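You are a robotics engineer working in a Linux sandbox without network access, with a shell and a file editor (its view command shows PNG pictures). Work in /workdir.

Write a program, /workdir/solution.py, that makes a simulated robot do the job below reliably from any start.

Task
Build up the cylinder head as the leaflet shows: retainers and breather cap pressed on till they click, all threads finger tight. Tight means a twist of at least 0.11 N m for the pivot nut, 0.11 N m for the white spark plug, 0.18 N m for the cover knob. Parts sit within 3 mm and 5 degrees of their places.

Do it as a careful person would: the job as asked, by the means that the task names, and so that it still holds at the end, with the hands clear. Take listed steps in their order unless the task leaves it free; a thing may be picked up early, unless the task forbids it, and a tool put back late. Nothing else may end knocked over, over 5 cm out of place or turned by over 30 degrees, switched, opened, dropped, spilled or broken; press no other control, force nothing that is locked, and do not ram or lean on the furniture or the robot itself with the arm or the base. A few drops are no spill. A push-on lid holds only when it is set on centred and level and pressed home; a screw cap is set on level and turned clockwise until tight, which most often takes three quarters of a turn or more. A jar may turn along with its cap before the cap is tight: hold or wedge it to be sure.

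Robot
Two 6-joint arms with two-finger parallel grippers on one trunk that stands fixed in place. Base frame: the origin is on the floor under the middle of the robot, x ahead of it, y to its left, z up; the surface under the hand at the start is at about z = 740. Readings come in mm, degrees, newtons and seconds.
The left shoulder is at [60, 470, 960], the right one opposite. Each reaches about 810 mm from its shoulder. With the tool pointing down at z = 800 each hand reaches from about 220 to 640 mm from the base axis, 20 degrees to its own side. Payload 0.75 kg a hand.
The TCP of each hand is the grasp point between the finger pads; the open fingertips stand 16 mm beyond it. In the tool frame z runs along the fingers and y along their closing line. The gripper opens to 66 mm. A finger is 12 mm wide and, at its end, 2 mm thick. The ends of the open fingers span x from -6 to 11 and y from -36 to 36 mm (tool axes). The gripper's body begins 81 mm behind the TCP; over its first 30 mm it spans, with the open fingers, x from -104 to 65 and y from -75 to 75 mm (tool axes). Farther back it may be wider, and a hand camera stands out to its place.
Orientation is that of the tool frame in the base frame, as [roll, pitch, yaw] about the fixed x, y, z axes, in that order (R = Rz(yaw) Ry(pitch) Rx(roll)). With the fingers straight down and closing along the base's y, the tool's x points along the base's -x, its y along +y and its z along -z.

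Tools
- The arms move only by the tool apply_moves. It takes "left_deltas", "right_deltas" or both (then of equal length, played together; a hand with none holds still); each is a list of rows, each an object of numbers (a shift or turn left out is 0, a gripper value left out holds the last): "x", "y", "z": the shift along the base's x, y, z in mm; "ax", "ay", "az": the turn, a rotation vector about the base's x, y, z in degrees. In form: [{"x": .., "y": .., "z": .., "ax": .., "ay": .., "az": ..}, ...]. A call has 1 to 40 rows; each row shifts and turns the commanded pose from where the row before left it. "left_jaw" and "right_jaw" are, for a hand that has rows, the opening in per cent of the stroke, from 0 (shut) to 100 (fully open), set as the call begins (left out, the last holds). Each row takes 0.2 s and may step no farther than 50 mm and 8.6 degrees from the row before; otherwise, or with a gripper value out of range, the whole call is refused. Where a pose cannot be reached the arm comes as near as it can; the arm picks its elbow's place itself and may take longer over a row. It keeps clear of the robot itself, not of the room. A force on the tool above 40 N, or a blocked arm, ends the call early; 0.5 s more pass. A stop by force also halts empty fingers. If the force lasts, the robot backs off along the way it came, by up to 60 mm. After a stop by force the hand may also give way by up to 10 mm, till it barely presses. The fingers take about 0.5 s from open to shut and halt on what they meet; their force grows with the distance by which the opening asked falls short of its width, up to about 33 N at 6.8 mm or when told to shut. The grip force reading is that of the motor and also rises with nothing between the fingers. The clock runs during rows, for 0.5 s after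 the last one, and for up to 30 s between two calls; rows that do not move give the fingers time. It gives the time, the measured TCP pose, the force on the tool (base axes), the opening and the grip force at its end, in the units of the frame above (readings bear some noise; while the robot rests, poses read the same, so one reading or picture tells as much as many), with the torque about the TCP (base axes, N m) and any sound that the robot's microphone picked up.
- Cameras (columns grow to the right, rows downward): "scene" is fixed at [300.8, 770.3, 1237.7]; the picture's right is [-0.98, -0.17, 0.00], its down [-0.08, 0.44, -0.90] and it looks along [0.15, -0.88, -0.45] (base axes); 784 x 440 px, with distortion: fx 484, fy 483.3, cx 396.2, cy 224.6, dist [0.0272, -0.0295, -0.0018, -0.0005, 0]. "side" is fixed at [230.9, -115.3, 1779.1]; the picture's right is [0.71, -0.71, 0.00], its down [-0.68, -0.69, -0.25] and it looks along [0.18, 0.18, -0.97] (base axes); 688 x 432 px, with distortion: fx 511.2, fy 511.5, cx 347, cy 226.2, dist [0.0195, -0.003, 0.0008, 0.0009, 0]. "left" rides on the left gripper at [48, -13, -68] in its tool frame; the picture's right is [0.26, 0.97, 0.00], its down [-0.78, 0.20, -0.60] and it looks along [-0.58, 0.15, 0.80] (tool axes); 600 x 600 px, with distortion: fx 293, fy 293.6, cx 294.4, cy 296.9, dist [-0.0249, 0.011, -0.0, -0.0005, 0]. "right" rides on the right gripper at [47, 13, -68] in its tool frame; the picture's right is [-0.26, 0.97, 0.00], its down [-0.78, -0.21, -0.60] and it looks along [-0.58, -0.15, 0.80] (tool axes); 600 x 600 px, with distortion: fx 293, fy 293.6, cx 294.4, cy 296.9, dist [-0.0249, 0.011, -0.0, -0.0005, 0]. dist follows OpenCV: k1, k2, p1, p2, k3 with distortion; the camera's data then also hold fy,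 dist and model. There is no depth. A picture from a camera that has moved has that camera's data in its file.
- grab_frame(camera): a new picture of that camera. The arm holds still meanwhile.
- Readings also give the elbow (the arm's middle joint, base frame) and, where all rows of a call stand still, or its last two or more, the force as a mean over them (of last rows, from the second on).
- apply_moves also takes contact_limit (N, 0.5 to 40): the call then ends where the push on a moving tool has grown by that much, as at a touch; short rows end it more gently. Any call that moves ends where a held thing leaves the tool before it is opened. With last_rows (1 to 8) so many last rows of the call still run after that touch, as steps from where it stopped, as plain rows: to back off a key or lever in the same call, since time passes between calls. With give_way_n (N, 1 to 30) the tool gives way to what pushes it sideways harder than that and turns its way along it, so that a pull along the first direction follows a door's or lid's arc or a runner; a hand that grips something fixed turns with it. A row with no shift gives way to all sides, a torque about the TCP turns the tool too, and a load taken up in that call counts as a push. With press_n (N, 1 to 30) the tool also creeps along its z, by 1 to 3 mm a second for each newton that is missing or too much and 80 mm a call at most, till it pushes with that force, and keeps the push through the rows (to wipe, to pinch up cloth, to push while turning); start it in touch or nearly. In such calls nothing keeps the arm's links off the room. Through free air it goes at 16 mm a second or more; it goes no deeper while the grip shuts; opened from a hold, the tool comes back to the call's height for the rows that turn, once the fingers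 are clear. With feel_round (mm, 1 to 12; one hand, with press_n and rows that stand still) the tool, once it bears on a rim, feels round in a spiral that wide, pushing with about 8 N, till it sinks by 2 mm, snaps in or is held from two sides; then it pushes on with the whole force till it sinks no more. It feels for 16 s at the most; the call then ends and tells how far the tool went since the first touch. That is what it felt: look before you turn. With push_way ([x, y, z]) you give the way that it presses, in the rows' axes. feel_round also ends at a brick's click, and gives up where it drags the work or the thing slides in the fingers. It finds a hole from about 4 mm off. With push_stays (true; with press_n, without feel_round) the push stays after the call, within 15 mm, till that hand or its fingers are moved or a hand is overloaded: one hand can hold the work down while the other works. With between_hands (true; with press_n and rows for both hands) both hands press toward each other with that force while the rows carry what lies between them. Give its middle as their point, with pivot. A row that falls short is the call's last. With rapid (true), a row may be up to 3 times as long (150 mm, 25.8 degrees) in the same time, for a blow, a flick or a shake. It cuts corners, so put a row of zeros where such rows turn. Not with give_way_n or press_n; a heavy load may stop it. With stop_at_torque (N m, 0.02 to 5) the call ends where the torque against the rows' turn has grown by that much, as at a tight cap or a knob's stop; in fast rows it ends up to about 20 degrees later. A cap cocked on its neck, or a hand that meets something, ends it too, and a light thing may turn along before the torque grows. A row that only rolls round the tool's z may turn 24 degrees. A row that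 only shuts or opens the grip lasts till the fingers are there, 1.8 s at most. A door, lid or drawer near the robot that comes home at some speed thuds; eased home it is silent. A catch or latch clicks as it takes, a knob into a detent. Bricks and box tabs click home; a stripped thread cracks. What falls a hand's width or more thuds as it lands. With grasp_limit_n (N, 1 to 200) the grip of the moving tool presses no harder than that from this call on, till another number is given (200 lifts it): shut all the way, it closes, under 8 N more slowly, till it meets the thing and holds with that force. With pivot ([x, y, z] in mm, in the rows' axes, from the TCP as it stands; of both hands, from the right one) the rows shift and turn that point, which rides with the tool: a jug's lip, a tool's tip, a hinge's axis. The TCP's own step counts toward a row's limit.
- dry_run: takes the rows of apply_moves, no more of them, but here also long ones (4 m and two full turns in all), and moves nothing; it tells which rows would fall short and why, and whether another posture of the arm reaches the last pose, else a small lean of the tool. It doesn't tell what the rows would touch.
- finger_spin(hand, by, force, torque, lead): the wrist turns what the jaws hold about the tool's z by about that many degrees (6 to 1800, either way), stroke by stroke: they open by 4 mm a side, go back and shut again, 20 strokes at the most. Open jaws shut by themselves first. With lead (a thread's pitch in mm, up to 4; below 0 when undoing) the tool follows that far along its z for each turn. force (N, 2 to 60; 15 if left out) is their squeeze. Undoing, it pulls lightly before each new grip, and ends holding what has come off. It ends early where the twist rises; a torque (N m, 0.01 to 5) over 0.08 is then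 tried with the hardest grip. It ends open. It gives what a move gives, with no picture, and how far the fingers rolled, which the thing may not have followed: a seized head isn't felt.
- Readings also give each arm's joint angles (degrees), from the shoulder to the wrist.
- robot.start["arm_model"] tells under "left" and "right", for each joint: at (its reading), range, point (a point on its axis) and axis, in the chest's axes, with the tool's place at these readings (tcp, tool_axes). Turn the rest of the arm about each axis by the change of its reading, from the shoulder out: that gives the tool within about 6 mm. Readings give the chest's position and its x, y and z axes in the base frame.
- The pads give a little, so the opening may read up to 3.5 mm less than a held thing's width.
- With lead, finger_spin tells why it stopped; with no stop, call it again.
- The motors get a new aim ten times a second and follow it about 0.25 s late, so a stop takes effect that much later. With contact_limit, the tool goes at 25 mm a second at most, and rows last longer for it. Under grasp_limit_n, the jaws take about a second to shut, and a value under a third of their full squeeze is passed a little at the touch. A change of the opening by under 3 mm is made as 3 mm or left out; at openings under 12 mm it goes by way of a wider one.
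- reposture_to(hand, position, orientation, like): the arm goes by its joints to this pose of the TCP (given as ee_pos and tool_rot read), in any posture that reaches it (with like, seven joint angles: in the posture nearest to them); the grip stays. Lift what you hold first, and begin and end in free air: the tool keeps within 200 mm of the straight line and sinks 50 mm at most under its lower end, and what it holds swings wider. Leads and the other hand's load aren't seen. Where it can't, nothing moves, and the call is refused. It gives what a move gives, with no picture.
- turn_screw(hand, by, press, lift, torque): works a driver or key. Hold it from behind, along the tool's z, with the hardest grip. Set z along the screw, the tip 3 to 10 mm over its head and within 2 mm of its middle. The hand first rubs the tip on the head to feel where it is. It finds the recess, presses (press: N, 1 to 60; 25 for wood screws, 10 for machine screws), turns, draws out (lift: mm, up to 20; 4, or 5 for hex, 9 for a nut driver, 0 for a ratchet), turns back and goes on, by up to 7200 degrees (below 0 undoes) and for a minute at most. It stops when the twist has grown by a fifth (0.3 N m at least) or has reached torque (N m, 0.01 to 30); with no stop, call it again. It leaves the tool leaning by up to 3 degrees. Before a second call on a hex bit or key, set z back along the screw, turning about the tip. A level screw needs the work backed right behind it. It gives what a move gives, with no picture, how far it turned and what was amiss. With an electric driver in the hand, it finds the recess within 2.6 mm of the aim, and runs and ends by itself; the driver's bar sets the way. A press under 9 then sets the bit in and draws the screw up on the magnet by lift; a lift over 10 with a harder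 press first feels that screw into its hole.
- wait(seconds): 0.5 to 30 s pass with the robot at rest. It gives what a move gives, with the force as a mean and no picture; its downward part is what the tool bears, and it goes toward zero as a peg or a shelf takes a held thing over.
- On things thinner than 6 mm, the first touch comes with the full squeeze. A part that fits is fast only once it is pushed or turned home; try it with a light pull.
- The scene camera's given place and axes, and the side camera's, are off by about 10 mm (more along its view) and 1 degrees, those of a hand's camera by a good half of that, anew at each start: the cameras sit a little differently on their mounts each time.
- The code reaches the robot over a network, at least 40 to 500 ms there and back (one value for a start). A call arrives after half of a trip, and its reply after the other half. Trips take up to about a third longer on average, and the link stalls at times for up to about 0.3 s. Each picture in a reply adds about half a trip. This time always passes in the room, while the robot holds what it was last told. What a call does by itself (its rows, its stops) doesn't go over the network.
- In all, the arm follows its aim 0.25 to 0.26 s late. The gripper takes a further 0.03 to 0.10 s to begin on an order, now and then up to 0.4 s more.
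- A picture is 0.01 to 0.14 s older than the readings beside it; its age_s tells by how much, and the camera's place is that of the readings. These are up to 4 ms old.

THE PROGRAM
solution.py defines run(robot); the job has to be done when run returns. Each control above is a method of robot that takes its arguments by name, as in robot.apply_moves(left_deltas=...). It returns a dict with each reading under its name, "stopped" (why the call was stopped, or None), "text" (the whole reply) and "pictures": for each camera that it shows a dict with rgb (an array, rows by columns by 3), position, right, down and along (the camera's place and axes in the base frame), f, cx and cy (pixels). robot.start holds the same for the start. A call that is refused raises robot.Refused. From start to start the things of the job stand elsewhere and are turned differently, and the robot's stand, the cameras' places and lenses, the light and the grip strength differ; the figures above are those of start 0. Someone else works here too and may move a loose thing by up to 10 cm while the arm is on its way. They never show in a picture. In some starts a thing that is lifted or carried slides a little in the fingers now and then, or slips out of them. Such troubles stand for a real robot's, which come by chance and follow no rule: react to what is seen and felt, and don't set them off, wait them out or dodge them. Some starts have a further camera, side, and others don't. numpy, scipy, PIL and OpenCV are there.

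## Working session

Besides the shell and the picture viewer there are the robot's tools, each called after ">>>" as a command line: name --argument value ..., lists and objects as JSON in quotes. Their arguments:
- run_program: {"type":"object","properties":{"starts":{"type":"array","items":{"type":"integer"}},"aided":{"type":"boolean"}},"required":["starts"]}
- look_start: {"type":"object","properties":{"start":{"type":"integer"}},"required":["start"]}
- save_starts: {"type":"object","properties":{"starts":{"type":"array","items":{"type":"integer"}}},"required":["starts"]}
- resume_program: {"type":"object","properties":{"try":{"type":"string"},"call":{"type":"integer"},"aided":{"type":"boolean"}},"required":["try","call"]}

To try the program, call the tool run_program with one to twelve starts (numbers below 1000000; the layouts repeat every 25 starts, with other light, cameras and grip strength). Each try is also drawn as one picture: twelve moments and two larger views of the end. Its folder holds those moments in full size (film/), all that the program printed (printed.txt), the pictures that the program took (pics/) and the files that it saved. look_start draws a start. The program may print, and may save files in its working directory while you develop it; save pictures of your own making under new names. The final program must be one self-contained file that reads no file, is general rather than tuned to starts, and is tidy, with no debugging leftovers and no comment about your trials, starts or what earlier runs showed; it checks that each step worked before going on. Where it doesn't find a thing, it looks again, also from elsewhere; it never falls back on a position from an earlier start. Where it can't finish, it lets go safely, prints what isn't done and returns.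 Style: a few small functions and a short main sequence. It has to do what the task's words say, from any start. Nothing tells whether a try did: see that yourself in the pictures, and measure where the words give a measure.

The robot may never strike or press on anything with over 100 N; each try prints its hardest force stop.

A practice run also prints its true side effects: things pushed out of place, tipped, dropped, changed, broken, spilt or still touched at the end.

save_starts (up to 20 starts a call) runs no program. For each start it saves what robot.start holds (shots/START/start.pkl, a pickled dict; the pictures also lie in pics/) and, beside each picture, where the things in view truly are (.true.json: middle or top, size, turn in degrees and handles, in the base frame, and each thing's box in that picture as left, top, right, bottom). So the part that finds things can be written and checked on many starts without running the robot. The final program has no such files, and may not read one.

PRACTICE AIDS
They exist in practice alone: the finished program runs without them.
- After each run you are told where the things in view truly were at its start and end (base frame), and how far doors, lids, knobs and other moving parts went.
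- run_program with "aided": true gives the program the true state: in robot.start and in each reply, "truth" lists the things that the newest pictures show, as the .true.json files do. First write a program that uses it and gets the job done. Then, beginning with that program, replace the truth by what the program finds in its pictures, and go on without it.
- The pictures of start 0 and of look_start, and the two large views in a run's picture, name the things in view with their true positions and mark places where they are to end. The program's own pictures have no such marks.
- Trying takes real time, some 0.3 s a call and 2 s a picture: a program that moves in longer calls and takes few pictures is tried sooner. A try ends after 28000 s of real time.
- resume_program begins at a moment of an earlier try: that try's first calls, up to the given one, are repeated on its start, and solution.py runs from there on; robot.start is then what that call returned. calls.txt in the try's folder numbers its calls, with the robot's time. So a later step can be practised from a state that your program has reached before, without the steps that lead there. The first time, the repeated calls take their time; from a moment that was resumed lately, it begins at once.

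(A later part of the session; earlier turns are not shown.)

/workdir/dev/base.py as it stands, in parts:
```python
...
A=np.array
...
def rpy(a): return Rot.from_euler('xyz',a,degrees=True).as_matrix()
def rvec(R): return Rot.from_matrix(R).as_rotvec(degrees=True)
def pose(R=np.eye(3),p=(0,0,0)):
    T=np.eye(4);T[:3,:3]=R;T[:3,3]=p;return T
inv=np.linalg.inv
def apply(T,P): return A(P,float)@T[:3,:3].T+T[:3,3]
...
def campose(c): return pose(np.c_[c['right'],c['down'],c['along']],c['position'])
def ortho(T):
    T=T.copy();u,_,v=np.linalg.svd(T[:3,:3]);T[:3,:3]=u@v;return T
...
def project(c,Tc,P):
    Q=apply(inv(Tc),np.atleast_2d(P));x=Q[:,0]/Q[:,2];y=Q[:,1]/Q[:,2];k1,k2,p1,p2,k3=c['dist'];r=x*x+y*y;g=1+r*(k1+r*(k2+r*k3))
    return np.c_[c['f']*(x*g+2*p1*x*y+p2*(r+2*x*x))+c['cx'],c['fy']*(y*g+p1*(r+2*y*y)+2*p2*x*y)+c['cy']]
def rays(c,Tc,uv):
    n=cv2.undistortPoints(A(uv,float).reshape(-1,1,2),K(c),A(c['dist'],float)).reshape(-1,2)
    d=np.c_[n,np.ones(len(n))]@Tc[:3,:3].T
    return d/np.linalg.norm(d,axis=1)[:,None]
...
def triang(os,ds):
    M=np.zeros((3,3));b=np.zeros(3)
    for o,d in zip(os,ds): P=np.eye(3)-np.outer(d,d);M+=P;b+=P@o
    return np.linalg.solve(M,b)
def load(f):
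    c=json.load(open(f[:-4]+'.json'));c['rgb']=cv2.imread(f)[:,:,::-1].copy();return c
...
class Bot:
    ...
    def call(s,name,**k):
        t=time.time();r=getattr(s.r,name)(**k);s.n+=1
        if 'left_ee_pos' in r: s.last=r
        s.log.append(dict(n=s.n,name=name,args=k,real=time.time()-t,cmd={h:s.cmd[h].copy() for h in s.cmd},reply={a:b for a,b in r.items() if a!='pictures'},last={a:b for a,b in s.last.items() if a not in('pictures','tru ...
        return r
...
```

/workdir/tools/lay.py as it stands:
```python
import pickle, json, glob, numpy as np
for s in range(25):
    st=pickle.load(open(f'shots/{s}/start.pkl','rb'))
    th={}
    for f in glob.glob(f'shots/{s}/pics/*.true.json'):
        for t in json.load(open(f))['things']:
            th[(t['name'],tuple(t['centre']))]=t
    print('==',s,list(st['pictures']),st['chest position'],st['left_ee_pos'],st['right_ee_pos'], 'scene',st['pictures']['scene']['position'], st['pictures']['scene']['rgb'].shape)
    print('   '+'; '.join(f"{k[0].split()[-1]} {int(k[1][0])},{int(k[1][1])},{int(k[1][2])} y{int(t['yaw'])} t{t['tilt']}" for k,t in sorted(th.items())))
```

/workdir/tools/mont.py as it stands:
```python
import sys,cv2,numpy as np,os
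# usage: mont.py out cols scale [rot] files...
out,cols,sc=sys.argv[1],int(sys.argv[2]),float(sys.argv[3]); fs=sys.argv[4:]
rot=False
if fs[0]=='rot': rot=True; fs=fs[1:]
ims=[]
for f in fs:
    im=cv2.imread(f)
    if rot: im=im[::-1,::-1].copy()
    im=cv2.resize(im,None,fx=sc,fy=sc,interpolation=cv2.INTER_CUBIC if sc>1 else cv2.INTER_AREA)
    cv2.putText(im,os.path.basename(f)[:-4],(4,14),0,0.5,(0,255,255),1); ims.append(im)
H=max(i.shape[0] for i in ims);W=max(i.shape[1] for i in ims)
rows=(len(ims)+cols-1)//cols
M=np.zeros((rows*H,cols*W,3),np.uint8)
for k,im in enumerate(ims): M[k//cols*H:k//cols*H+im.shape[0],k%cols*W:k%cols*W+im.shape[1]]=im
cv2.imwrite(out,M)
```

View /workdir/v/a.png

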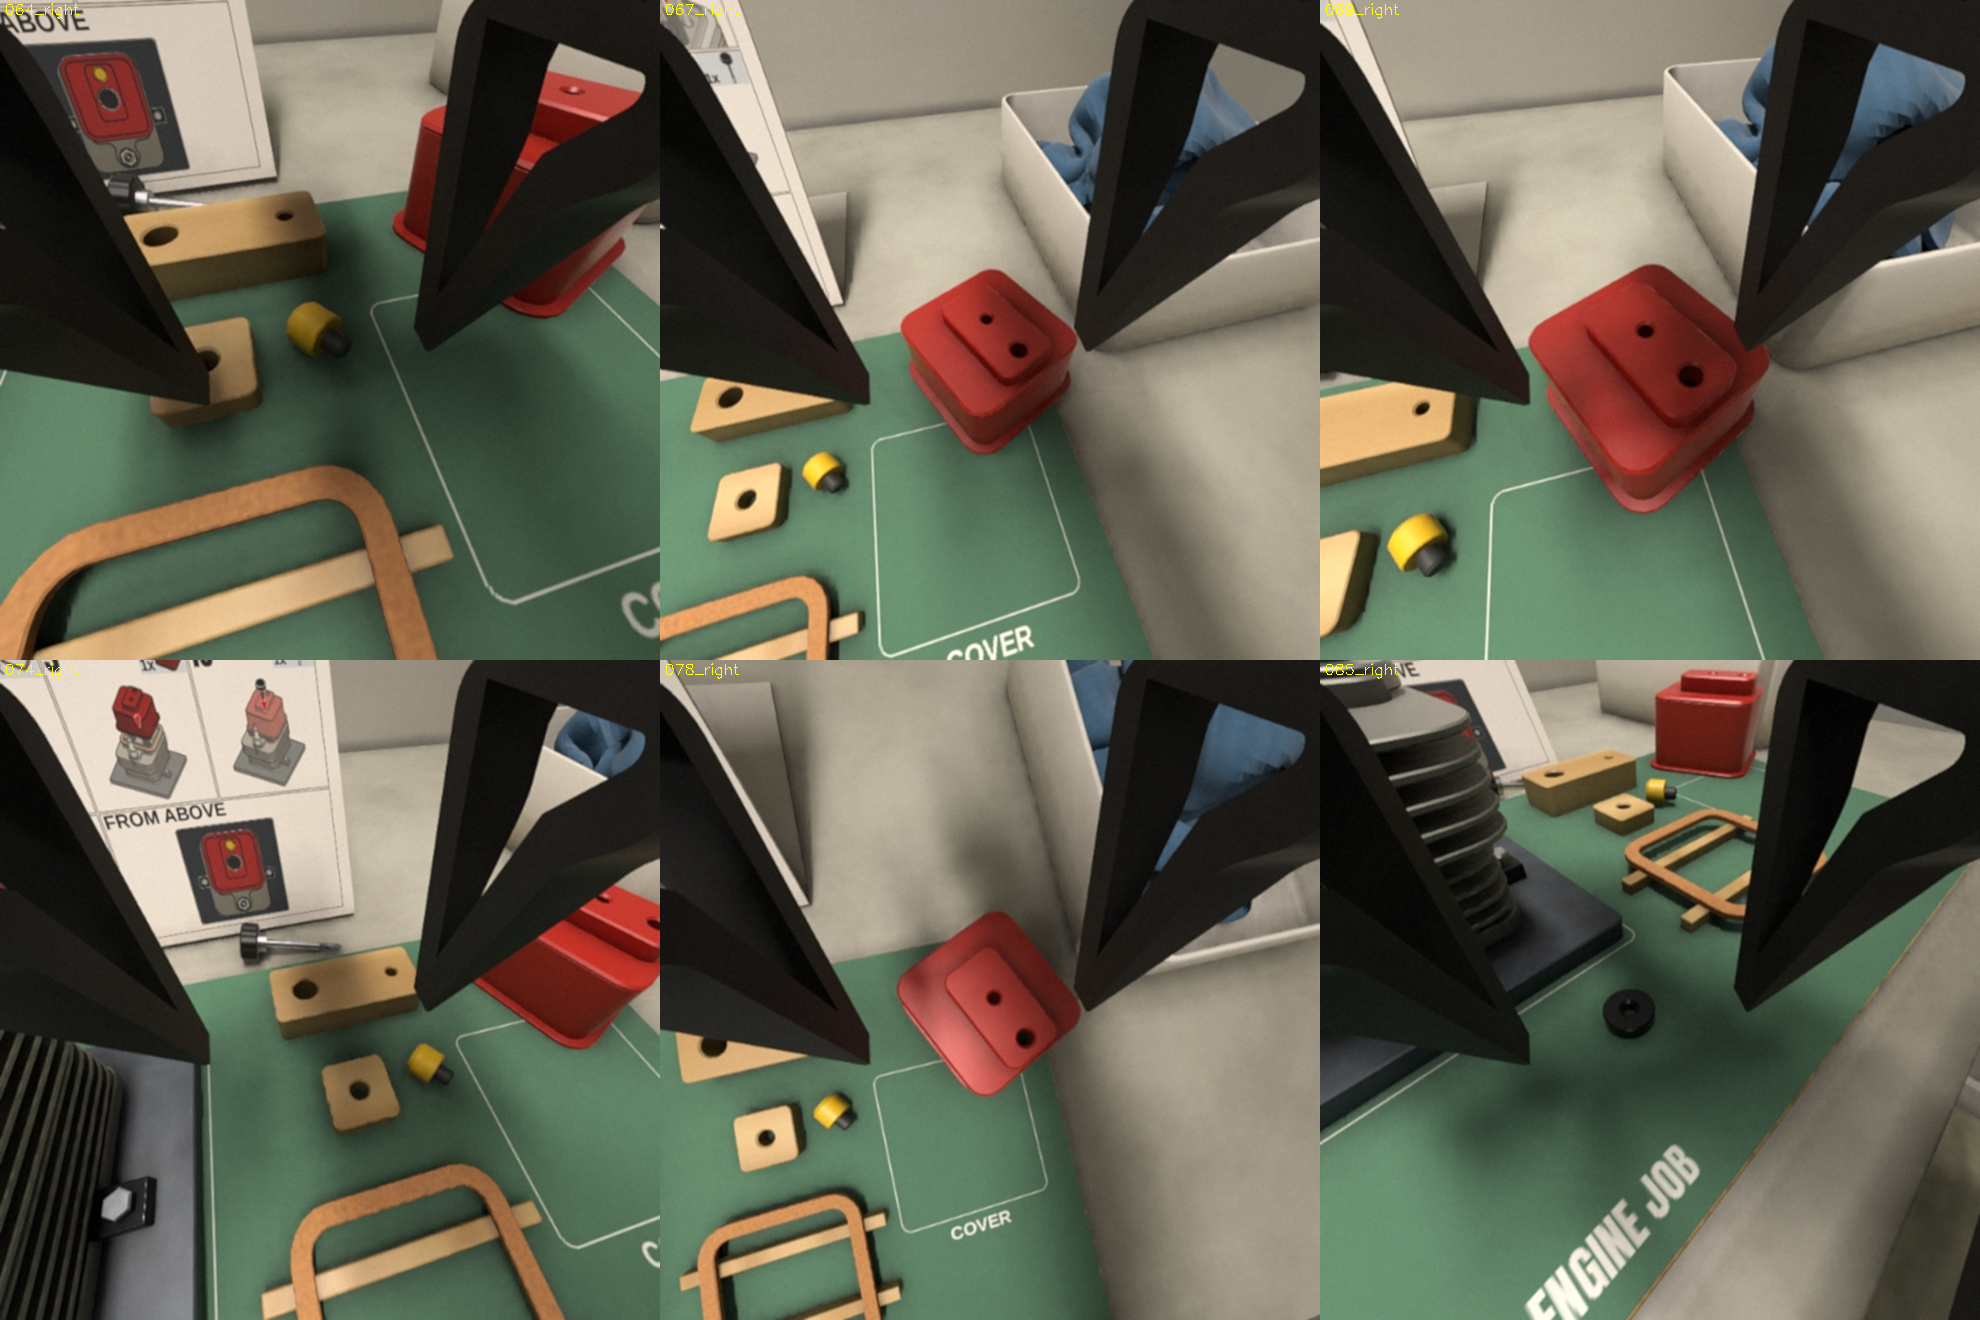

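View /workdir/v/b.png

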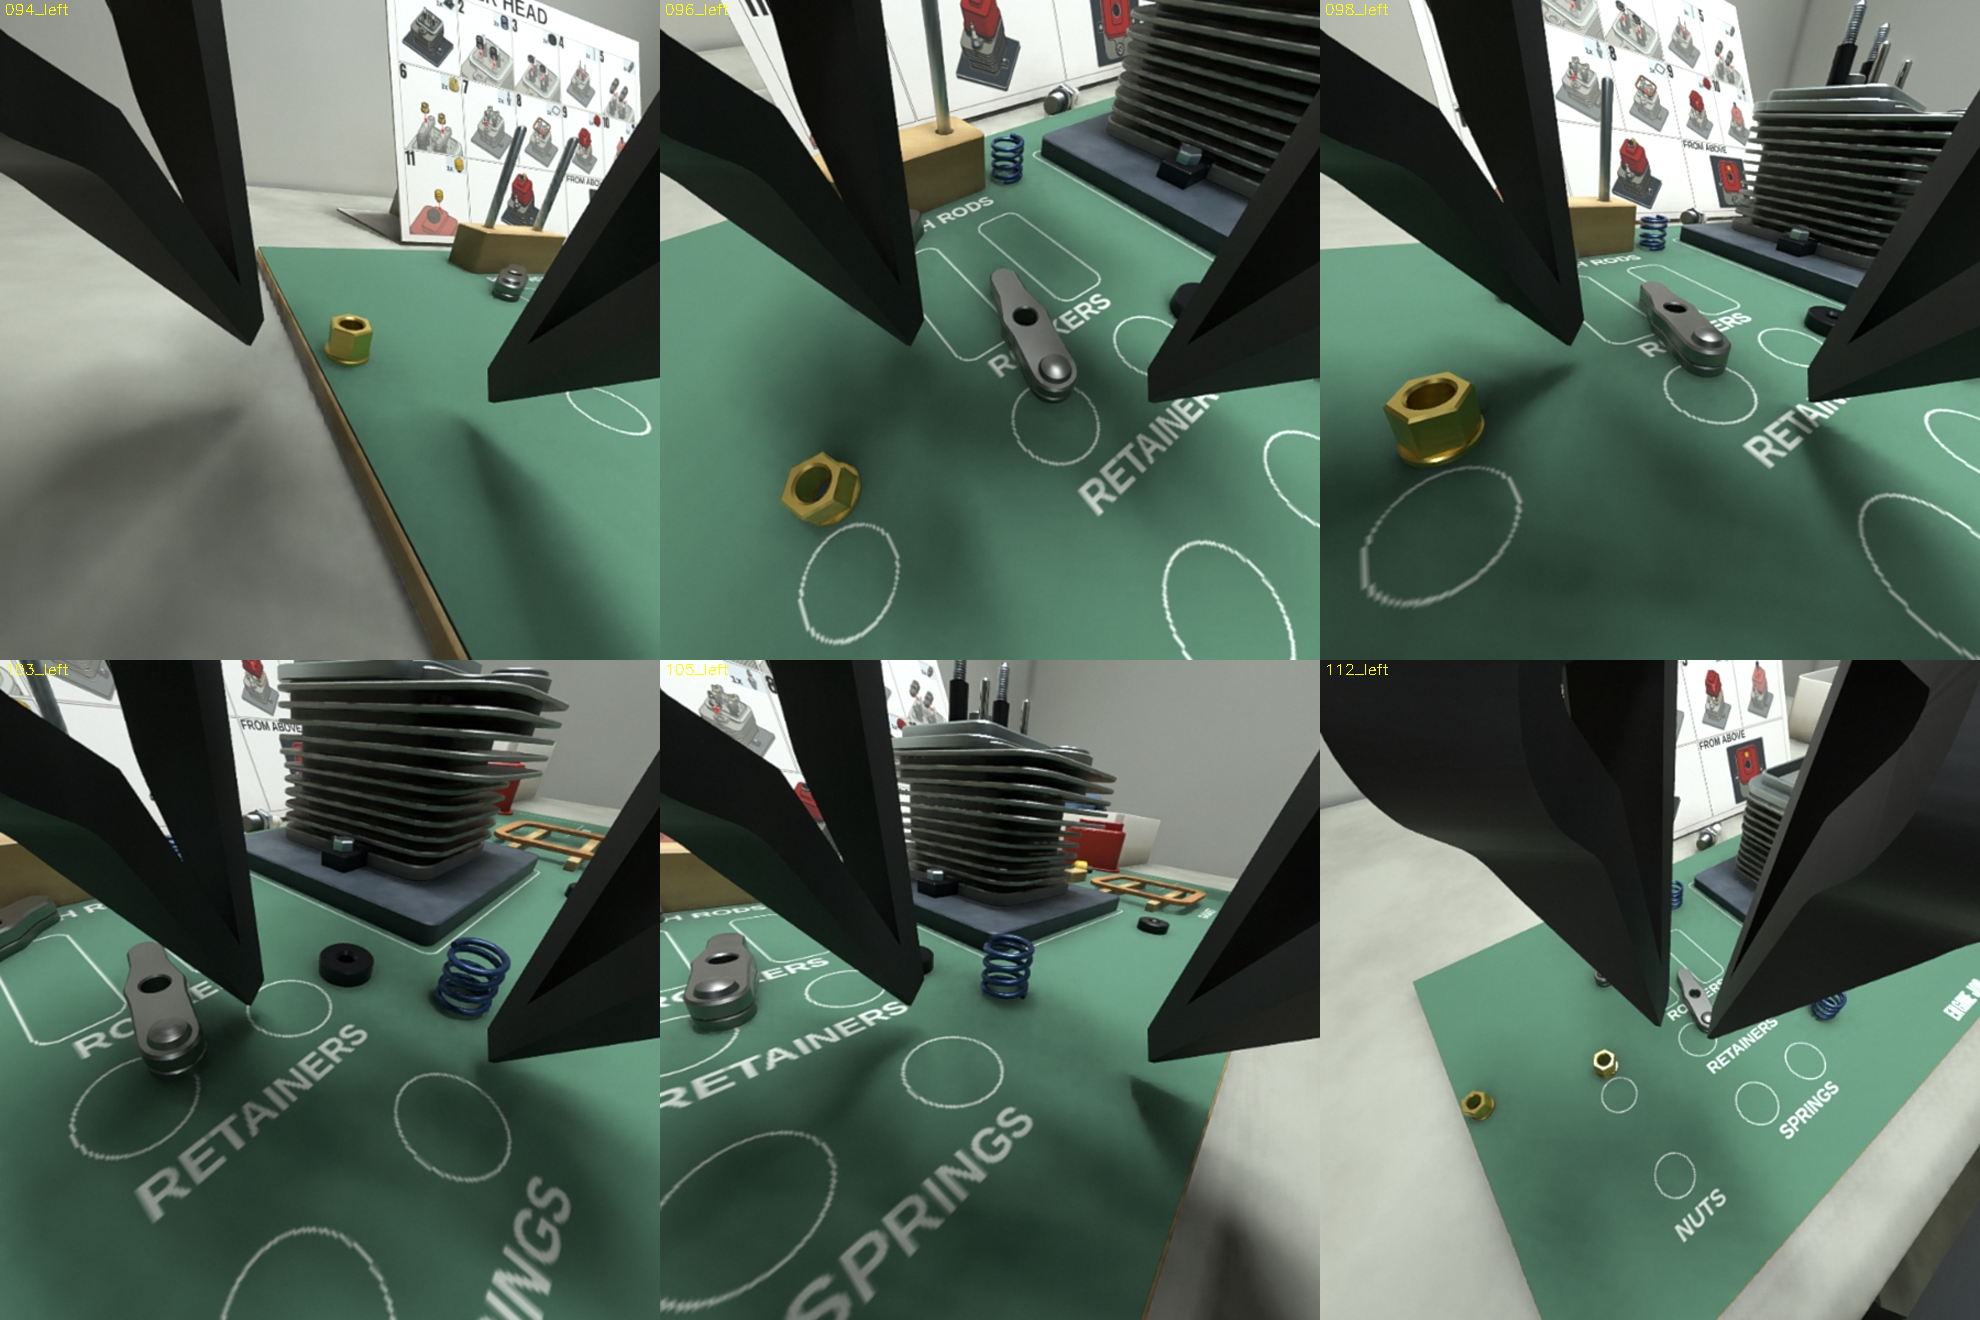

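```bash
cd /workdir
cat > tools/sfm.py <<'E'
import sys,glob; sys.path.insert(0,'/workdir/dev')
from base import *
from scipy.optimize import least_squares
fs=sorted(glob.glob('runs/004_start11/pics/*_[lr]*.png'))[2:]
fs=fs[10:-2]
C=[load(f) for f in fs]
H0=A([405,-200,0.])
S=2.0
def rect(c,T,z=750,x0=-200,x1=150,y0=-400,y1=400):
    xs=np.arange(x1,x0,-1/S);ys=np.arange(y1,y0,-1/S)
    P=np.stack(np.broadcast_arrays(xs[:,None],ys[None,:],z),-1).reshape(-1,3)+H0
    Q=apply(inv(T),P);uv=project(c,T,P);ok=(Q[:,2]>30)&(np.abs(Q[:,0]/Q[:,2])<1.1)&(np.abs(Q[:,1]/Q[:,2])<1.1)
    uv[~ok]=-10;uv=uv.reshape(len(xs),len(ys),2).astype(np.float32)
    return cv2.remap(c['rgb'],uv[...,0],uv[...,1],cv2.INTER_LINEAR)
if __name__=='__main__':
    idx=[i for i,f in enumerate(fs) if any(k in f for k in('031','051','076','110'))]
    ims=[rect(C[i],campose(C[i]))[:,:,::-1] for i in idx]
    cv2.imwrite('v/a.png',cv2.resize(np.vstack([np.hstack(ims[:2]),np.hstack(ims[2:])]),None,fx=.6,fy=.6,interpolation=cv2.INTER_AREA))
E
python3 tools/sfm.py; python3 - <<'E'
import sys; sys.path.insert(0,'/workdir/dev')
from base import *
L=pickle.load(open('/workdir/runs/004_start11/log.pkl','rb'))
for e in L[:70]:
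    if e['name']=='apply_moves':
        h='left' if 'left_deltas' in e['args'] else 'right';r=e['reply']
        T=pose(rpy(r[h+'_tool_rot']),r[h+'_ee_pos']);print(e['n'],h,(T[:3,3]-e['cmd'][h][:3,3]).round(1),rvec(T[:3,:3]@e['cmd'][h][:3,:3].T).round(1),r[h+'_force'],round(e['real'],1),r['time_s'])
E
```

```text
1 left [ 0.9 -2.   7.9] [-0.8 -0.   0.1] [5.3, -2.6, 1.1] 2.2 2.4
2 right [-2.5  0.3 -7.1] [-0.   1.  -0.1] [-8.6, -2.7, -3.4] 2.4 4.5
3 right [-6.3  1.3 -8.5] [0.5 1.3 0.2] [-9.9, -1.1, 0.2] 1.9 6.4
5 right [-5.  -1.7 -8.1] [0.2 0.9 0.4] [-10.6, -2.9, -1.3] 1.6 8.0
7 right [-1.6 -1.1 -8.9] [-0.1  0.8  0.4] [-11.9, -7.1, -2.0] 1.7 9.6
9 right [ -3.7  -2.1 -10.3] [-0.4  0.8  0.4] [-13.5, -9.3, -2.7] 1.4 11.3
11 right [-2.4 -5.1 -7.7] [-0.1  0.4 -0.3] [-14.0, -9.8, -1.2] 2.1 12.9
13 right [ -4.1  -1.  -16.7] [-0.3  1.5  0. ] [13.0, 7.5, -0.7] 1.5 14.5
15 right [ -3.6  -1.1 -15.6] [-0.   1.4  0.1] [12.6, 4.2, -1.7] 1.4 16.1
17 right [ -2.1  -1.1 -14. ] [0.3 1.5 0.1] [11.5, 1.8, -1.8] 1.2 17.7
19 right [-7.5 -4.6 -4.5] [0.1 0.5 0.2] [-9.6, -3.0, 0.4] 0.8 19.3
21 right [-6.7 -2.2 -5.9] [-0.2  0.5  0.3] [-10.4, -4.9, 1.2] 0.8 20.9
23 right [ -1.9  -2.5 -12.7] [-0.6  1.2 -0.6] [-0.8, -0.6, -4.5] 1.2 23.1
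24 right [-1.8 -3.7 -6.2] [-0.3  0.6 -0.6] [7.6, 6.4, -0.3] 1.5 24.6
26 right [-4.4 -1.3 -2.5] [-0.3 -0.   0.5] [-11.0, -6.4, -0.9] 1.3 27.0
28 right [-1.1 -0.8 -5.1] [-0.7  0.8  0.1] [6.0, 6.8, -1.3] 1.3 29.4
30 right [-4.2 -2.3 -3. ] [-1.1 -0.4  1. ] [-7.4, -6.0, -1.6] 1.0 31.4
32 right [-4.3 -1.4 -2.7] [-1.6  0.4  0.8] [-8.5, -6.8, -2.3] 1.5 34.2
34 right [ 3.1 -1.2 -8.2] [-1.1  0.2 -0.6] [8.0, 7.7, 1.1] 1.7 37.0
36 right [-1.9  3.7 -0.4] [0.6 1.1 0. ] [1.8, 2.5, 2.5] 2.3 41.6
38 right [-6.   0.9 -3.9] [-0.8  2.4 -0.2] [-7.9, -5.6, -1.1] 1.4 44.4
40 right [-3.2 -2.9 -5.2] [-1.3  2.  -0.7] [-8.2, -7.3, -1.0] 1.1 46.6
42 right [ 1.9  3.3 -4.3] [0.3 1.7 1. ] [8.7, 5.1, 1.6] 2.2 50.6
44 right [-0.5 -2.1  1.4] [-0.2 -0.4  0.3] [-1.8, -1.6, 1.5] 1.9 54.4
46 right [-0.   0.2 -5. ] [-0.7  0.3 -0.2] [4.2, 7.3, -1.2] 1.1 56.6
48 right [-4.3  0.4 -5.9] [-0.2  0.1  0.1] [-4.0, -2.2, -2.4] 1.1 58.8
49 right [-1.   0.8  1.6] [ 0.  -0.1  0.1] [5.8, 1.6, -0.4] 0.9 60.5
51 right [-8.2  2.5  1.9] [-0.  -0.   0.2] [-5.7, -2.0, 1.8] 0.8 62.1
53 right [-7.6  1.4  0.6] [0.3 0.  0.2] [-6.9, -0.8, 1.9] 0.9 63.9
55 right [-7.5  1.7 -8.2] [0.6 1.2 0.2] [-0.9, 0.3, -5.2] 1.0 65.9
57 right [-8.2  3.1 -1.9] [0.6 0.5 0.2] [-7.2, 0.3, 0.9] 0.7 67.3
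59 right [-9.9 -2.5 -3.7] [0.3 0.3 0.3] [-8.9, -2.7, 1.8] 1.1 69.5
61 right [-2.6 -1.2 -5.2] [0.2 0.4 0.1] [8.2, 2.0, -2.6] 0.9 71.2
63 right [-6.4  1.5 -3.4] [-0.  -0.1 -0.1] [-11.8, -3.0, 0.6] 1.1 73.5
65 right [ -5.3   2.8 -11.9] [ 0.6  0.7 -0.4] [9.9, -0.6, -2.2] 1.0 75.4
67 right [1.  2.3 0.2] [0.1 0.1 0.1] [8.3, 2.0, -3.0] 1.2 77.8
69 right [-0.5  1.9  2.6] [-0.2 -0.2 -0.1] [5.3, 3.6, -0.2] 1.1 80.0
```

View /workdir/v/a.png

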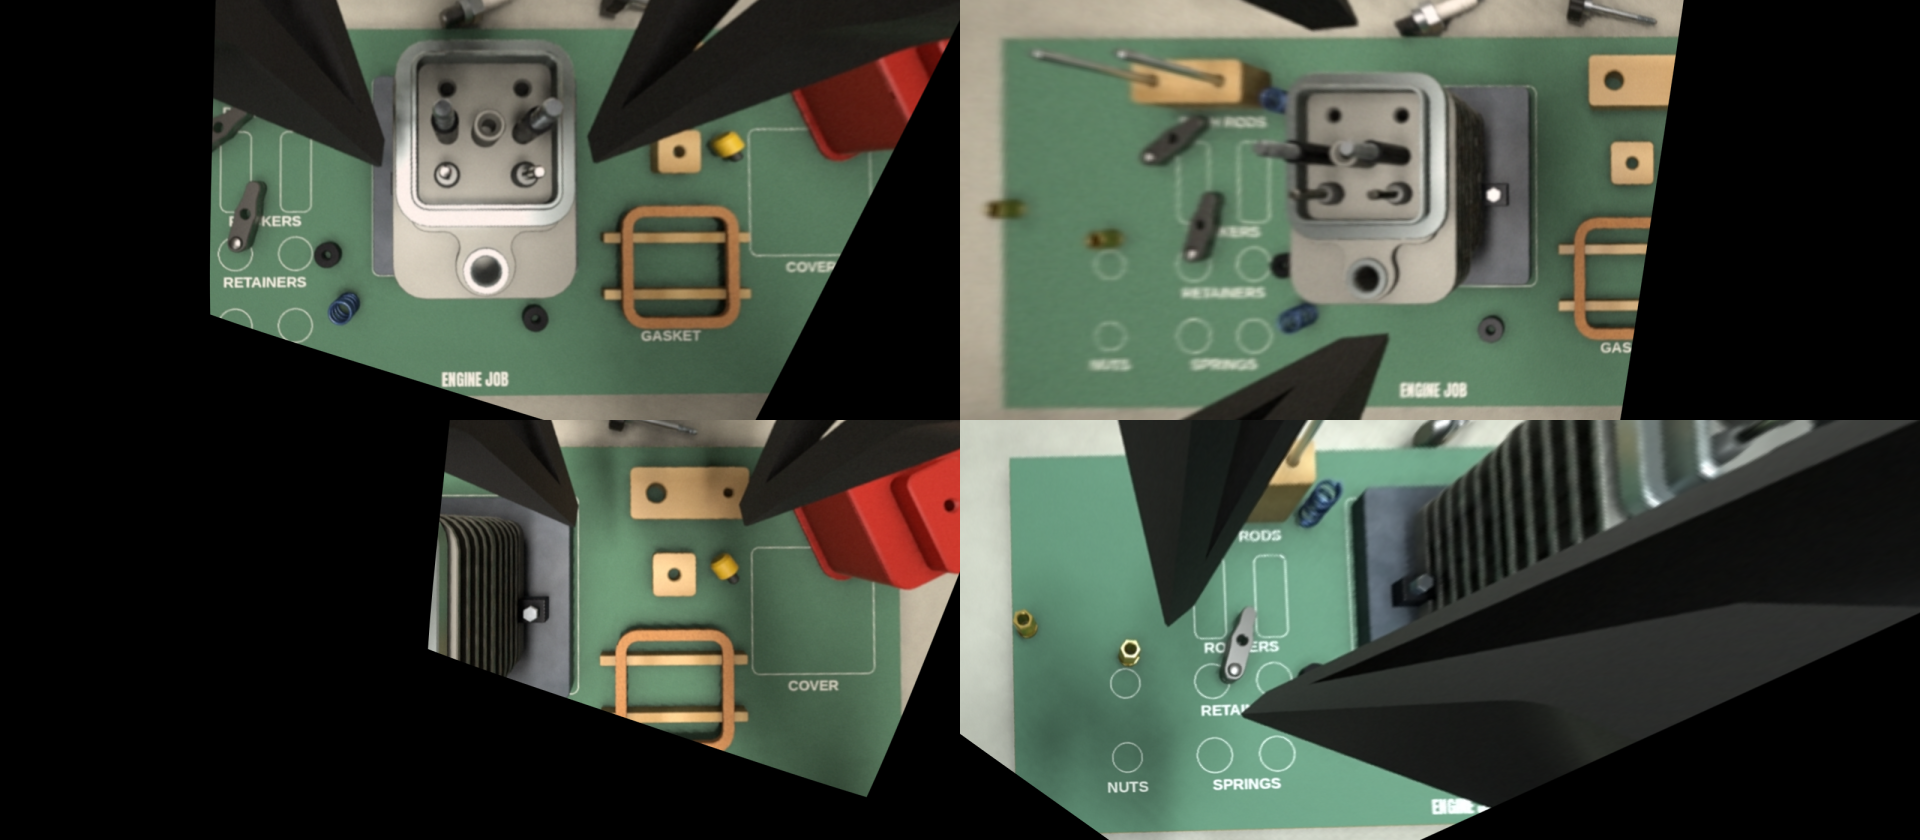

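```bash
cd /workdir; cat > dev/edge.py <<'E'
from base import *
from scipy import ndimage
def rrect(cx,cy,z,sx,sy,r,step=4.):
    """points and tangents, counter-clockwise"""
    P=[];D=[];a,b=sx/2-r,sy/2-r
    for k,(ux,uy) in enumerate(((1,1),(-1,1),(-1,-1),(1,-1))):
        n=max(1,round(r*np.pi/2/step)) if r>0 else 0
        t=(k+(np.arange(n)+.5)/max(n,1))*np.pi/2
        P.append(np.c_[ux*a+r*np.cos(t),uy*b+r*np.sin(t)]);D.append(np.c_[-np.sin(t),np.cos(t)])
        t=(k+1)*np.pi/2;d=A([-np.sin(t),np.cos(t)]);L=2*(a if k%2==0 else b);n=round(L/step)
        s=(np.arange(n)+.5)/max(n,1)*L
        P.append(A([ux*a+r*np.cos(t),uy*b+r*np.sin(t)])+s[:,None]*d);D.append(np.tile(d,(n,1)))
    P=np.vstack(P)+[cx,cy];D=np.vstack(D)
    return np.c_[P,np.full(len(P),z)],np.c_[D,np.zeros(len(D))]
def circle(cx,cy,z,r,n=24):
    t=(np.arange(n)+.5)*2*np.pi/n
    return np.c_[cx+r*np.cos(t),cy+r*np.sin(t),np.full(n,z)],np.c_[-np.sin(t),np.cos(t),np.zeros(n)]
def prep(c):
    if 'g' not in c:
        im=cv2.GaussianBlur(c['rgb'].astype(np.float32),(0,0),0.7)
        c['g']=np.sqrt(im+4)*16
    return c['g']
def sample(im,uv):
    uv=uv.astype(np.float32);return cv2.remap(im,uv[...,0],uv[...,1],cv2.INTER_LINEAR,borderMode=cv2.BORDER_REPLICATE)
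def proj2(c,T,P,D):
    uv=project(c,T,P);t=project(c,T,P+.1*D)-uv;t/=np.linalg.norm(t,axis=1)[:,None]+1e-12
    return uv,np.c_[t[:,1],-t[:,0]]
def responses(c,uv,n,ridge,W):
    s=np.arange(-W-3,W+3.01,.5);t=np.c_[-n[:,1],n[:,0]]
    g=prep(c);pr=sum(sample(g,(uv+k*t)[:,None]+s[None,:,None]*n[:,None]) for k in(-1,0,1))/3
    st=np.linalg.norm(pr[:,8:-4]-pr[:,4:-8],axis=2)/2/1.7
    w=pr[...,0]+pr[...,2]
    rd=(w[:,6:-6]-np.maximum(w[:,:-12],w[:,12:]))/2
    rs=ndimage.gaussian_filter1d(w,1.5,axis=1);rs=(rs[:,6:-6]-.5*(rs[:,:-12]+rs[:,12:]))/4
    return s[6:-6],np.where(ridge[:,None],np.where(rd>2,rs,0),st)
def peaks(s,r,thr=3.,k=4):
    m=(r[:,1:-1]>r[:,:-2])&(r[:,1:-1]>=r[:,2:])&(r[:,1:-1]>thr)
    v=np.where(m,r[:,1:-1],0);i=np.argsort(-v,axis=1)[:,:k];rows=np.arange(len(r))[:,None]
    a,b,c=r[rows,i],r[rows,i+1],r[rows,i+2]
    off=np.clip((a-c)/(2*np.minimum(a-2*b+c,-1e-6)),-.5,.5)
    return s[i+1]+.5*off,v[rows,i]
def finger_mask(c,side):
    g=cv2.GaussianBlur(c['rgb'],(0,0),1.5).max(2)<55
    g=cv2.morphologyEx(g.astype(np.uint8),cv2.MORPH_OPEN,np.ones((9,9)))
    n,lab=cv2.connectedComponents(g);keep=np.zeros(n,bool)
    for e in(lab[-1],lab[250:,0],lab[250:,-1]): keep[e]=True
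    keep[0]=False
    return cv2.dilate(keep[lab].astype(np.uint8),np.ones((9,9)))>0
def hidden(o,P,boxes):
    h=np.zeros(len(P),bool);d=P-o;d=np.where(np.abs(d)<1e-9,1e-9,d)
    for lo,hi in boxes:
        a=(A(lo)-o)/d;b=(A(hi)-o)/d;t0=np.minimum(a,b).max(1);t1=np.maximum(a,b).min(1)
        h|=(t0<t1)&(t0<.995)&(t1>0)
    return h
def visible(c,T,P,mask=None):
    Q=apply(inv(T),P);ok=(Q[:,2]>25)&(np.abs(Q[:,0])<1.2*Q[:,2])&(np.abs(Q[:,1])<1.2*Q[:,2])
    uv=project(c,T,P);H,W=c['rgb'].shape[:2]
    ok&=(uv[:,0]>4)&(uv[:,1]>4)&(uv[:,0]<W-5)&(uv[:,1]<H-5)
    if mask is not None: ok[ok]=~mask[uv[ok,1].astype(int),uv[ok,0].astype(int)]
    return ok
def nudge(T,x): return T@pose(Rot.from_rotvec(x[3:6]/100).as_matrix(),x[:3])
def fitcam(c,T,P,D,ridge,plan=((25,10),(12,5),(6,2),(3,1)),prior=1e-3):
    T0=T.copy();acc=np.zeros(6)
    for W,sig in plan:
        uv,n=proj2(c,T,P,D);s,r=responses(c,uv,n,ridge,W);off,v=peaks(s,r)
        J=np.stack([((project(c,nudge(T,1e-3*e),P)-uv)*n).sum(1)/1e-3 for e in np.eye(6)],1)
        x=np.zeros(6);v=np.minimum(v,15)/15
        for it in range(10):
            e=off-(J@x)[:,None];w=v*np.exp(-.5*(e/sig)**2);w=w/(w.sum(1,keepdims=True)+.1)
            H=(J*w.sum(1)[:,None]).T@J/sig**2+prior*np.eye(6)
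            x=x+np.linalg.solve(H,J.T@(w*e).sum(1)/sig**2-prior*(x+acc))
        T=nudge(T,x);acc+=x
    return T,(w.sum(1)>.4).mean()
def draw(c,T,P,col=(255,0,255),im=None,sc=2):
    if im is None: im=cv2.resize(c['rgb'][:,:,::-1],None,fx=sc,fy=sc,interpolation=cv2.INTER_CUBIC)
    for u,v in project(c,T,P): cv2.circle(im,(int(((u+.5)*sc-.5)*16),int(((v+.5)*sc-.5)*16)),14,col,-1,cv2.LINE_AA,4)
    return im
E
cat > tools/matfit.py <<'E'
import sys,glob; sys.path.insert(0,'/workdir/dev')
from edge import *
fs=sorted(glob.glob('runs/004_start11/pics/*_[lr]*.png'))[2:][10:-2]
C=[load(f) for f in fs];H0=A([405,-200,0.])
par=dict(bx0=-185,bx1=125,by0=-352,by1=362,r1=14.5,r2=14,r3=12.5,nx1=-125,nx2=-65,ny=270,rsx=68,rsy=26,rx=4,hx=0,hsx=168,hsy=172,cx=-10,cy=-280,csx=106,csy=102)
def model(p):
    class o:pass
    o.__dict__;g=type('g',(),p)
    L=[circle(-125,150,750,g.r1),circle(-125,200,750,g.r1),circle(-65,150,750,g.r2),circle(-65,200,750,g.r2),circle(g.nx1,g.ny,750,g.r3),circle(g.nx2,g.ny,750,g.r3)]
    def rr(cx,cy,sx,sy,r,s0,s1):
        P,D=rrect(0,0,750,s0,s1,r);P[:,0]+=np.sign(P[:,0])*(sx-s0)/2+cx;P[:,1]+=np.sign(P[:,1])*(sy-s1)/2+cy;return P,D
    L+=[rr(g.rx,150,g.rsx,g.rsy,5,68,26),rr(g.rx,200,g.rsx,g.rsy,5,68,26),rr(g.hx,0,g.hsx,g.hsy,5,168,172),rr(g.cx,g.cy,g.csx,g.csy,5,106,102)]
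    n=sum(len(a[0]) for a in L)
    L+=[rr((g.bx0+g.bx1)/2,(g.by0+g.by1)/2,g.bx1-g.bx0,g.by1-g.by0,0,310,714)]
    P=np.vstack([a[0] for a in L]);D=np.vstack([a[1] for a in L]);return P,D,np.arange(len(P))<n
BOX=[((-80,-82,750),(80,82,762)),((-70,-52,750),(70,52,860)),((60,135,750),(100,215,775))]
if __name__=='__main__':
    P,D,R=model(par);Ts=[];Ms=[]
    for f,c in zip(fs,C):
        T=pose(p=-H0)@ortho(campose(c));m=finger_mask(c,0);Ms.append(m)
        ok=visible(c,T,P,m)&~hidden(T[:3,3],P,BOX)
        T1,q=fitcam(c,T,P[ok],D[ok],R[ok],((40,20),(30,12),(20,8),(12,5),(6,2),(3,1.5)),prior=2e-2);Ts.append(T1)
        print(f[-13:],ok.sum(),round(q,2),(T1[:3,3]-T[:3,3]).round(1),rvec(T1[:3,:3]@T[:3,:3].T).round(1))
    pickle.dump(Ts,open('v/Ts.pkl','wb'))
E
python3 tools/matfit.py
```

```text
029_right.png 251 0.95 [-7.2 -5.6  0.3] [-0.  -1.1 -0.1]
031_right.png 339 0.83 [ 4.6 -1.6  0.7] [-0.5  1.5  0.4]
034_right.png 173 0.82 [  0.4 -11.3   0.5] [1.3 0.6 1.4]
036_right.png 213 0.97 [-4.7 -0.4 -1.6] [ 0.  -0.5  0.3]
038_right.png 380 0.86 [0.3 6.2 0.4] [-0.1  0.4  0.2]
041_right.png 355 0.91 [-10.   -1.3   0.7] [ 0.2 -1.  -0.3]
044_right.png 430 0.94 [ 4.2 -5.7  1.8] [-0.  -0.1 -0.1]
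046_right.png 370 0.91 [9.8 1.8 0.5] [-0.4  0.4 -0. ]
048_right.png 334 0.84 [ 6.2  5.4 -1.3] [-0.2 -0.1  0.1]
051_right.png 571 0.94 [ 4.  -6.5  2.7] [-0.  -0.1 -0.2]
054_right.png 324 0.82 [-8.1 -5.2  1.5] [ 0.2 -0.7 -0.3]
056_right.png 310 0.6 [ -1.1 -11.    4.3] [1.7 1.6 0.6]
060_right.png 314 0.78 [-3.9 -1.9 -1.5] [ 0.2  0.4 -0.4]
062_right.png 181 0.73 [-0.4 15.8  0.8] [-4.7  1.4 -1.2]
064_right.png 108 0.68 [ 2.1  1.3 -5.6] [-1.7  1.6 -0.4]
067_right.png 194 0.71 [-2.9  0.9 -4.1] [-0.3 -0.6 -0.1]
069_right.png 138 0.58 [ 0.7 -1.  -4.6] [0.4 0.1 0.7]
071_right.png 57 1.0 [-3.4 -4.7  1.7] [-0.1  1.3  0.1]
074_right.png 173 0.71 [-2.2 -0.9 -4.7] [-0.5 -0.5  0.1]
076_right.png 245 0.83 [-2.3 -1.8 -2.7] [-0.4  0.   0.1]
078_right.png 211 0.63 [ 4.3 -1.9 -4.6] [ 0.1  1.4 -0.6]
081_right.png 318 0.79 [-10.7  -6.9   2.6] [ 0.7 -1.2 -0.5]
083_right.png 330 0.86 [-9.7 -4.7 -5.6] [ 0.3 -1.7  0.1]
085_right.png 235 0.67 [ -9.5 -21.1  -1.1] [-1.  -0.8 -0.2]
/089_left.png 430 0.96 [-1.5  9.2 -7.1] [ 0.2 -1.3 -1.5]
/091_left.png 129 0.96 [-0.4 13.5 -6.6] [-0.2 -0.8 -2. ]
/094_left.png 126 0.94 [-1.8 10.1 -6.6] [-0.1 -0.4 -2.8]
/096_left.png 244 0.89 [ 1.8  8.4 -8.9] [ 0.3 -1.4 -1.2]
/098_left.png 233 0.85 [ 2.8  6.5 -8.8] [ 0.  -1.2 -2. ]
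/101_left.png 165 0.65 [17.1 10.5 -3.3] [ 0.9  3.1 -6. ]
/103_left.png 280 0.87 [ 5.9  8.1 -9.8] [-1.  -0.6 -2.4]
/105_left.png 324 0.85 [  3.8   5.6 -11.3] [-0.8 -1.6 -2.4]
/108_left.png 464 0.96 [ 2.   8.  -6.9] [ 0.4 -1.3 -1.4]
/110_left.png 441 0.96 [ 2.3  8.4 -7. ] [ 0.3 -1.2 -1.4]
```

```bash
cd /workdir; cat > tools/tri.py <<'E'
import sys; sys.path.insert(0,'/workdir/tools')
from matfit import *
Ts=pickle.load(open('v/Ts.pkl','rb'))
def I(k): return [i for i,f in enumerate(fs) if k in f[-14:]][0]
def tri(*obs):
    os=[];ds=[]
    for k,(u,v) in obs:
        i=I(k);uv=599-((A([u%660,v%660])+.5)/1.1-.5);os.append(Ts[i][:3,3]);ds.append(rays(C[i],Ts[i],[uv])[0])
    p=triang(os,ds);return p.round(1),[round(float(np.linalg.norm(np.cross(p-o,d))),1) for o,d in zip(os,ds)]
if __name__=='__main__':
    print('plug',tri(('029',(258,503)),('036',(413,1141)),('044',(1517,1068)),('046',(264,309))))
    print('boss',tri(('029',(321,335)),('036',(314,1004)),('046',(339,365))))
    print('studL',tri(('029',(274,283)),('036',(268,986)),('044',(1649,945)),('046',(372,299))))
    print('studR',tri(('029',(365,306)),('036',(347,944)),('044',(1666,1020)),('046',(293,353))))
    print('stemL',tri(('029',(258,348)),('036',(303,1051)),('044',(1606,981))))
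    print('stemR',tri(('029',(346,377)),('036',(379,1000)),('044',(1614,1056))))
    print('rodL',tri(('029',(304,318)),('036',(258,1021)),('044',(1693,1004)),('046',(402,397))))
    print('rodR',tri(('036',(319,986)),('044',(1713,1070)),('046',(340,449))))
    ims=[]
    for k in('034','036','054','048'):
        i=I(k);u,v=project(C[i],Ts[i],[0,0,860])[0].astype(int)
        ims.append(cv2.resize(C[i]['rgb'][v-140:v+110,u-125:u+125,::-1][::-1,::-1],None,fx=3,fy=3,interpolation=cv2.INTER_CUBIC))
    ims=[(255*(m/255.)**.7).astype(np.uint8) for m in ims]
    cv2.imwrite('v/a.png',np.vstack([np.hstack(ims[:2]),np.hstack(ims[2:])]))
E
python3 tools/tri.py
```

```text
plug (array([-5.360e+01,  1.000e-01,  8.456e+02]), [2.2, 4.4, 2.4, 0.2])
boss (array([1.960e+01, 4.000e-01, 8.676e+02]), [1.6, 1.7, 0.1])
studL (array([ 18.6,  20.6, 897. ]), [1.9, 2.0, 0.8, 0.7])
studR (array([ 18.8, -18.8, 896.3]), [1.3, 1.7, 1.0, 1.0])
stemL (array([ -2.9,  20.9, 877.7]), [1.7, 2.3, 0.7])
stemR (array([ -3.2, -19.4, 877.5]), [2.0, 2.3, 0.3])
rodL (array([ 43.2,  21.4, 844.6]), [1.2, 1.9, 0.7, 0.7])
rodR (array([ 43.1, -19.3, 845. ]), [1.0, 0.5, 0.6])
```

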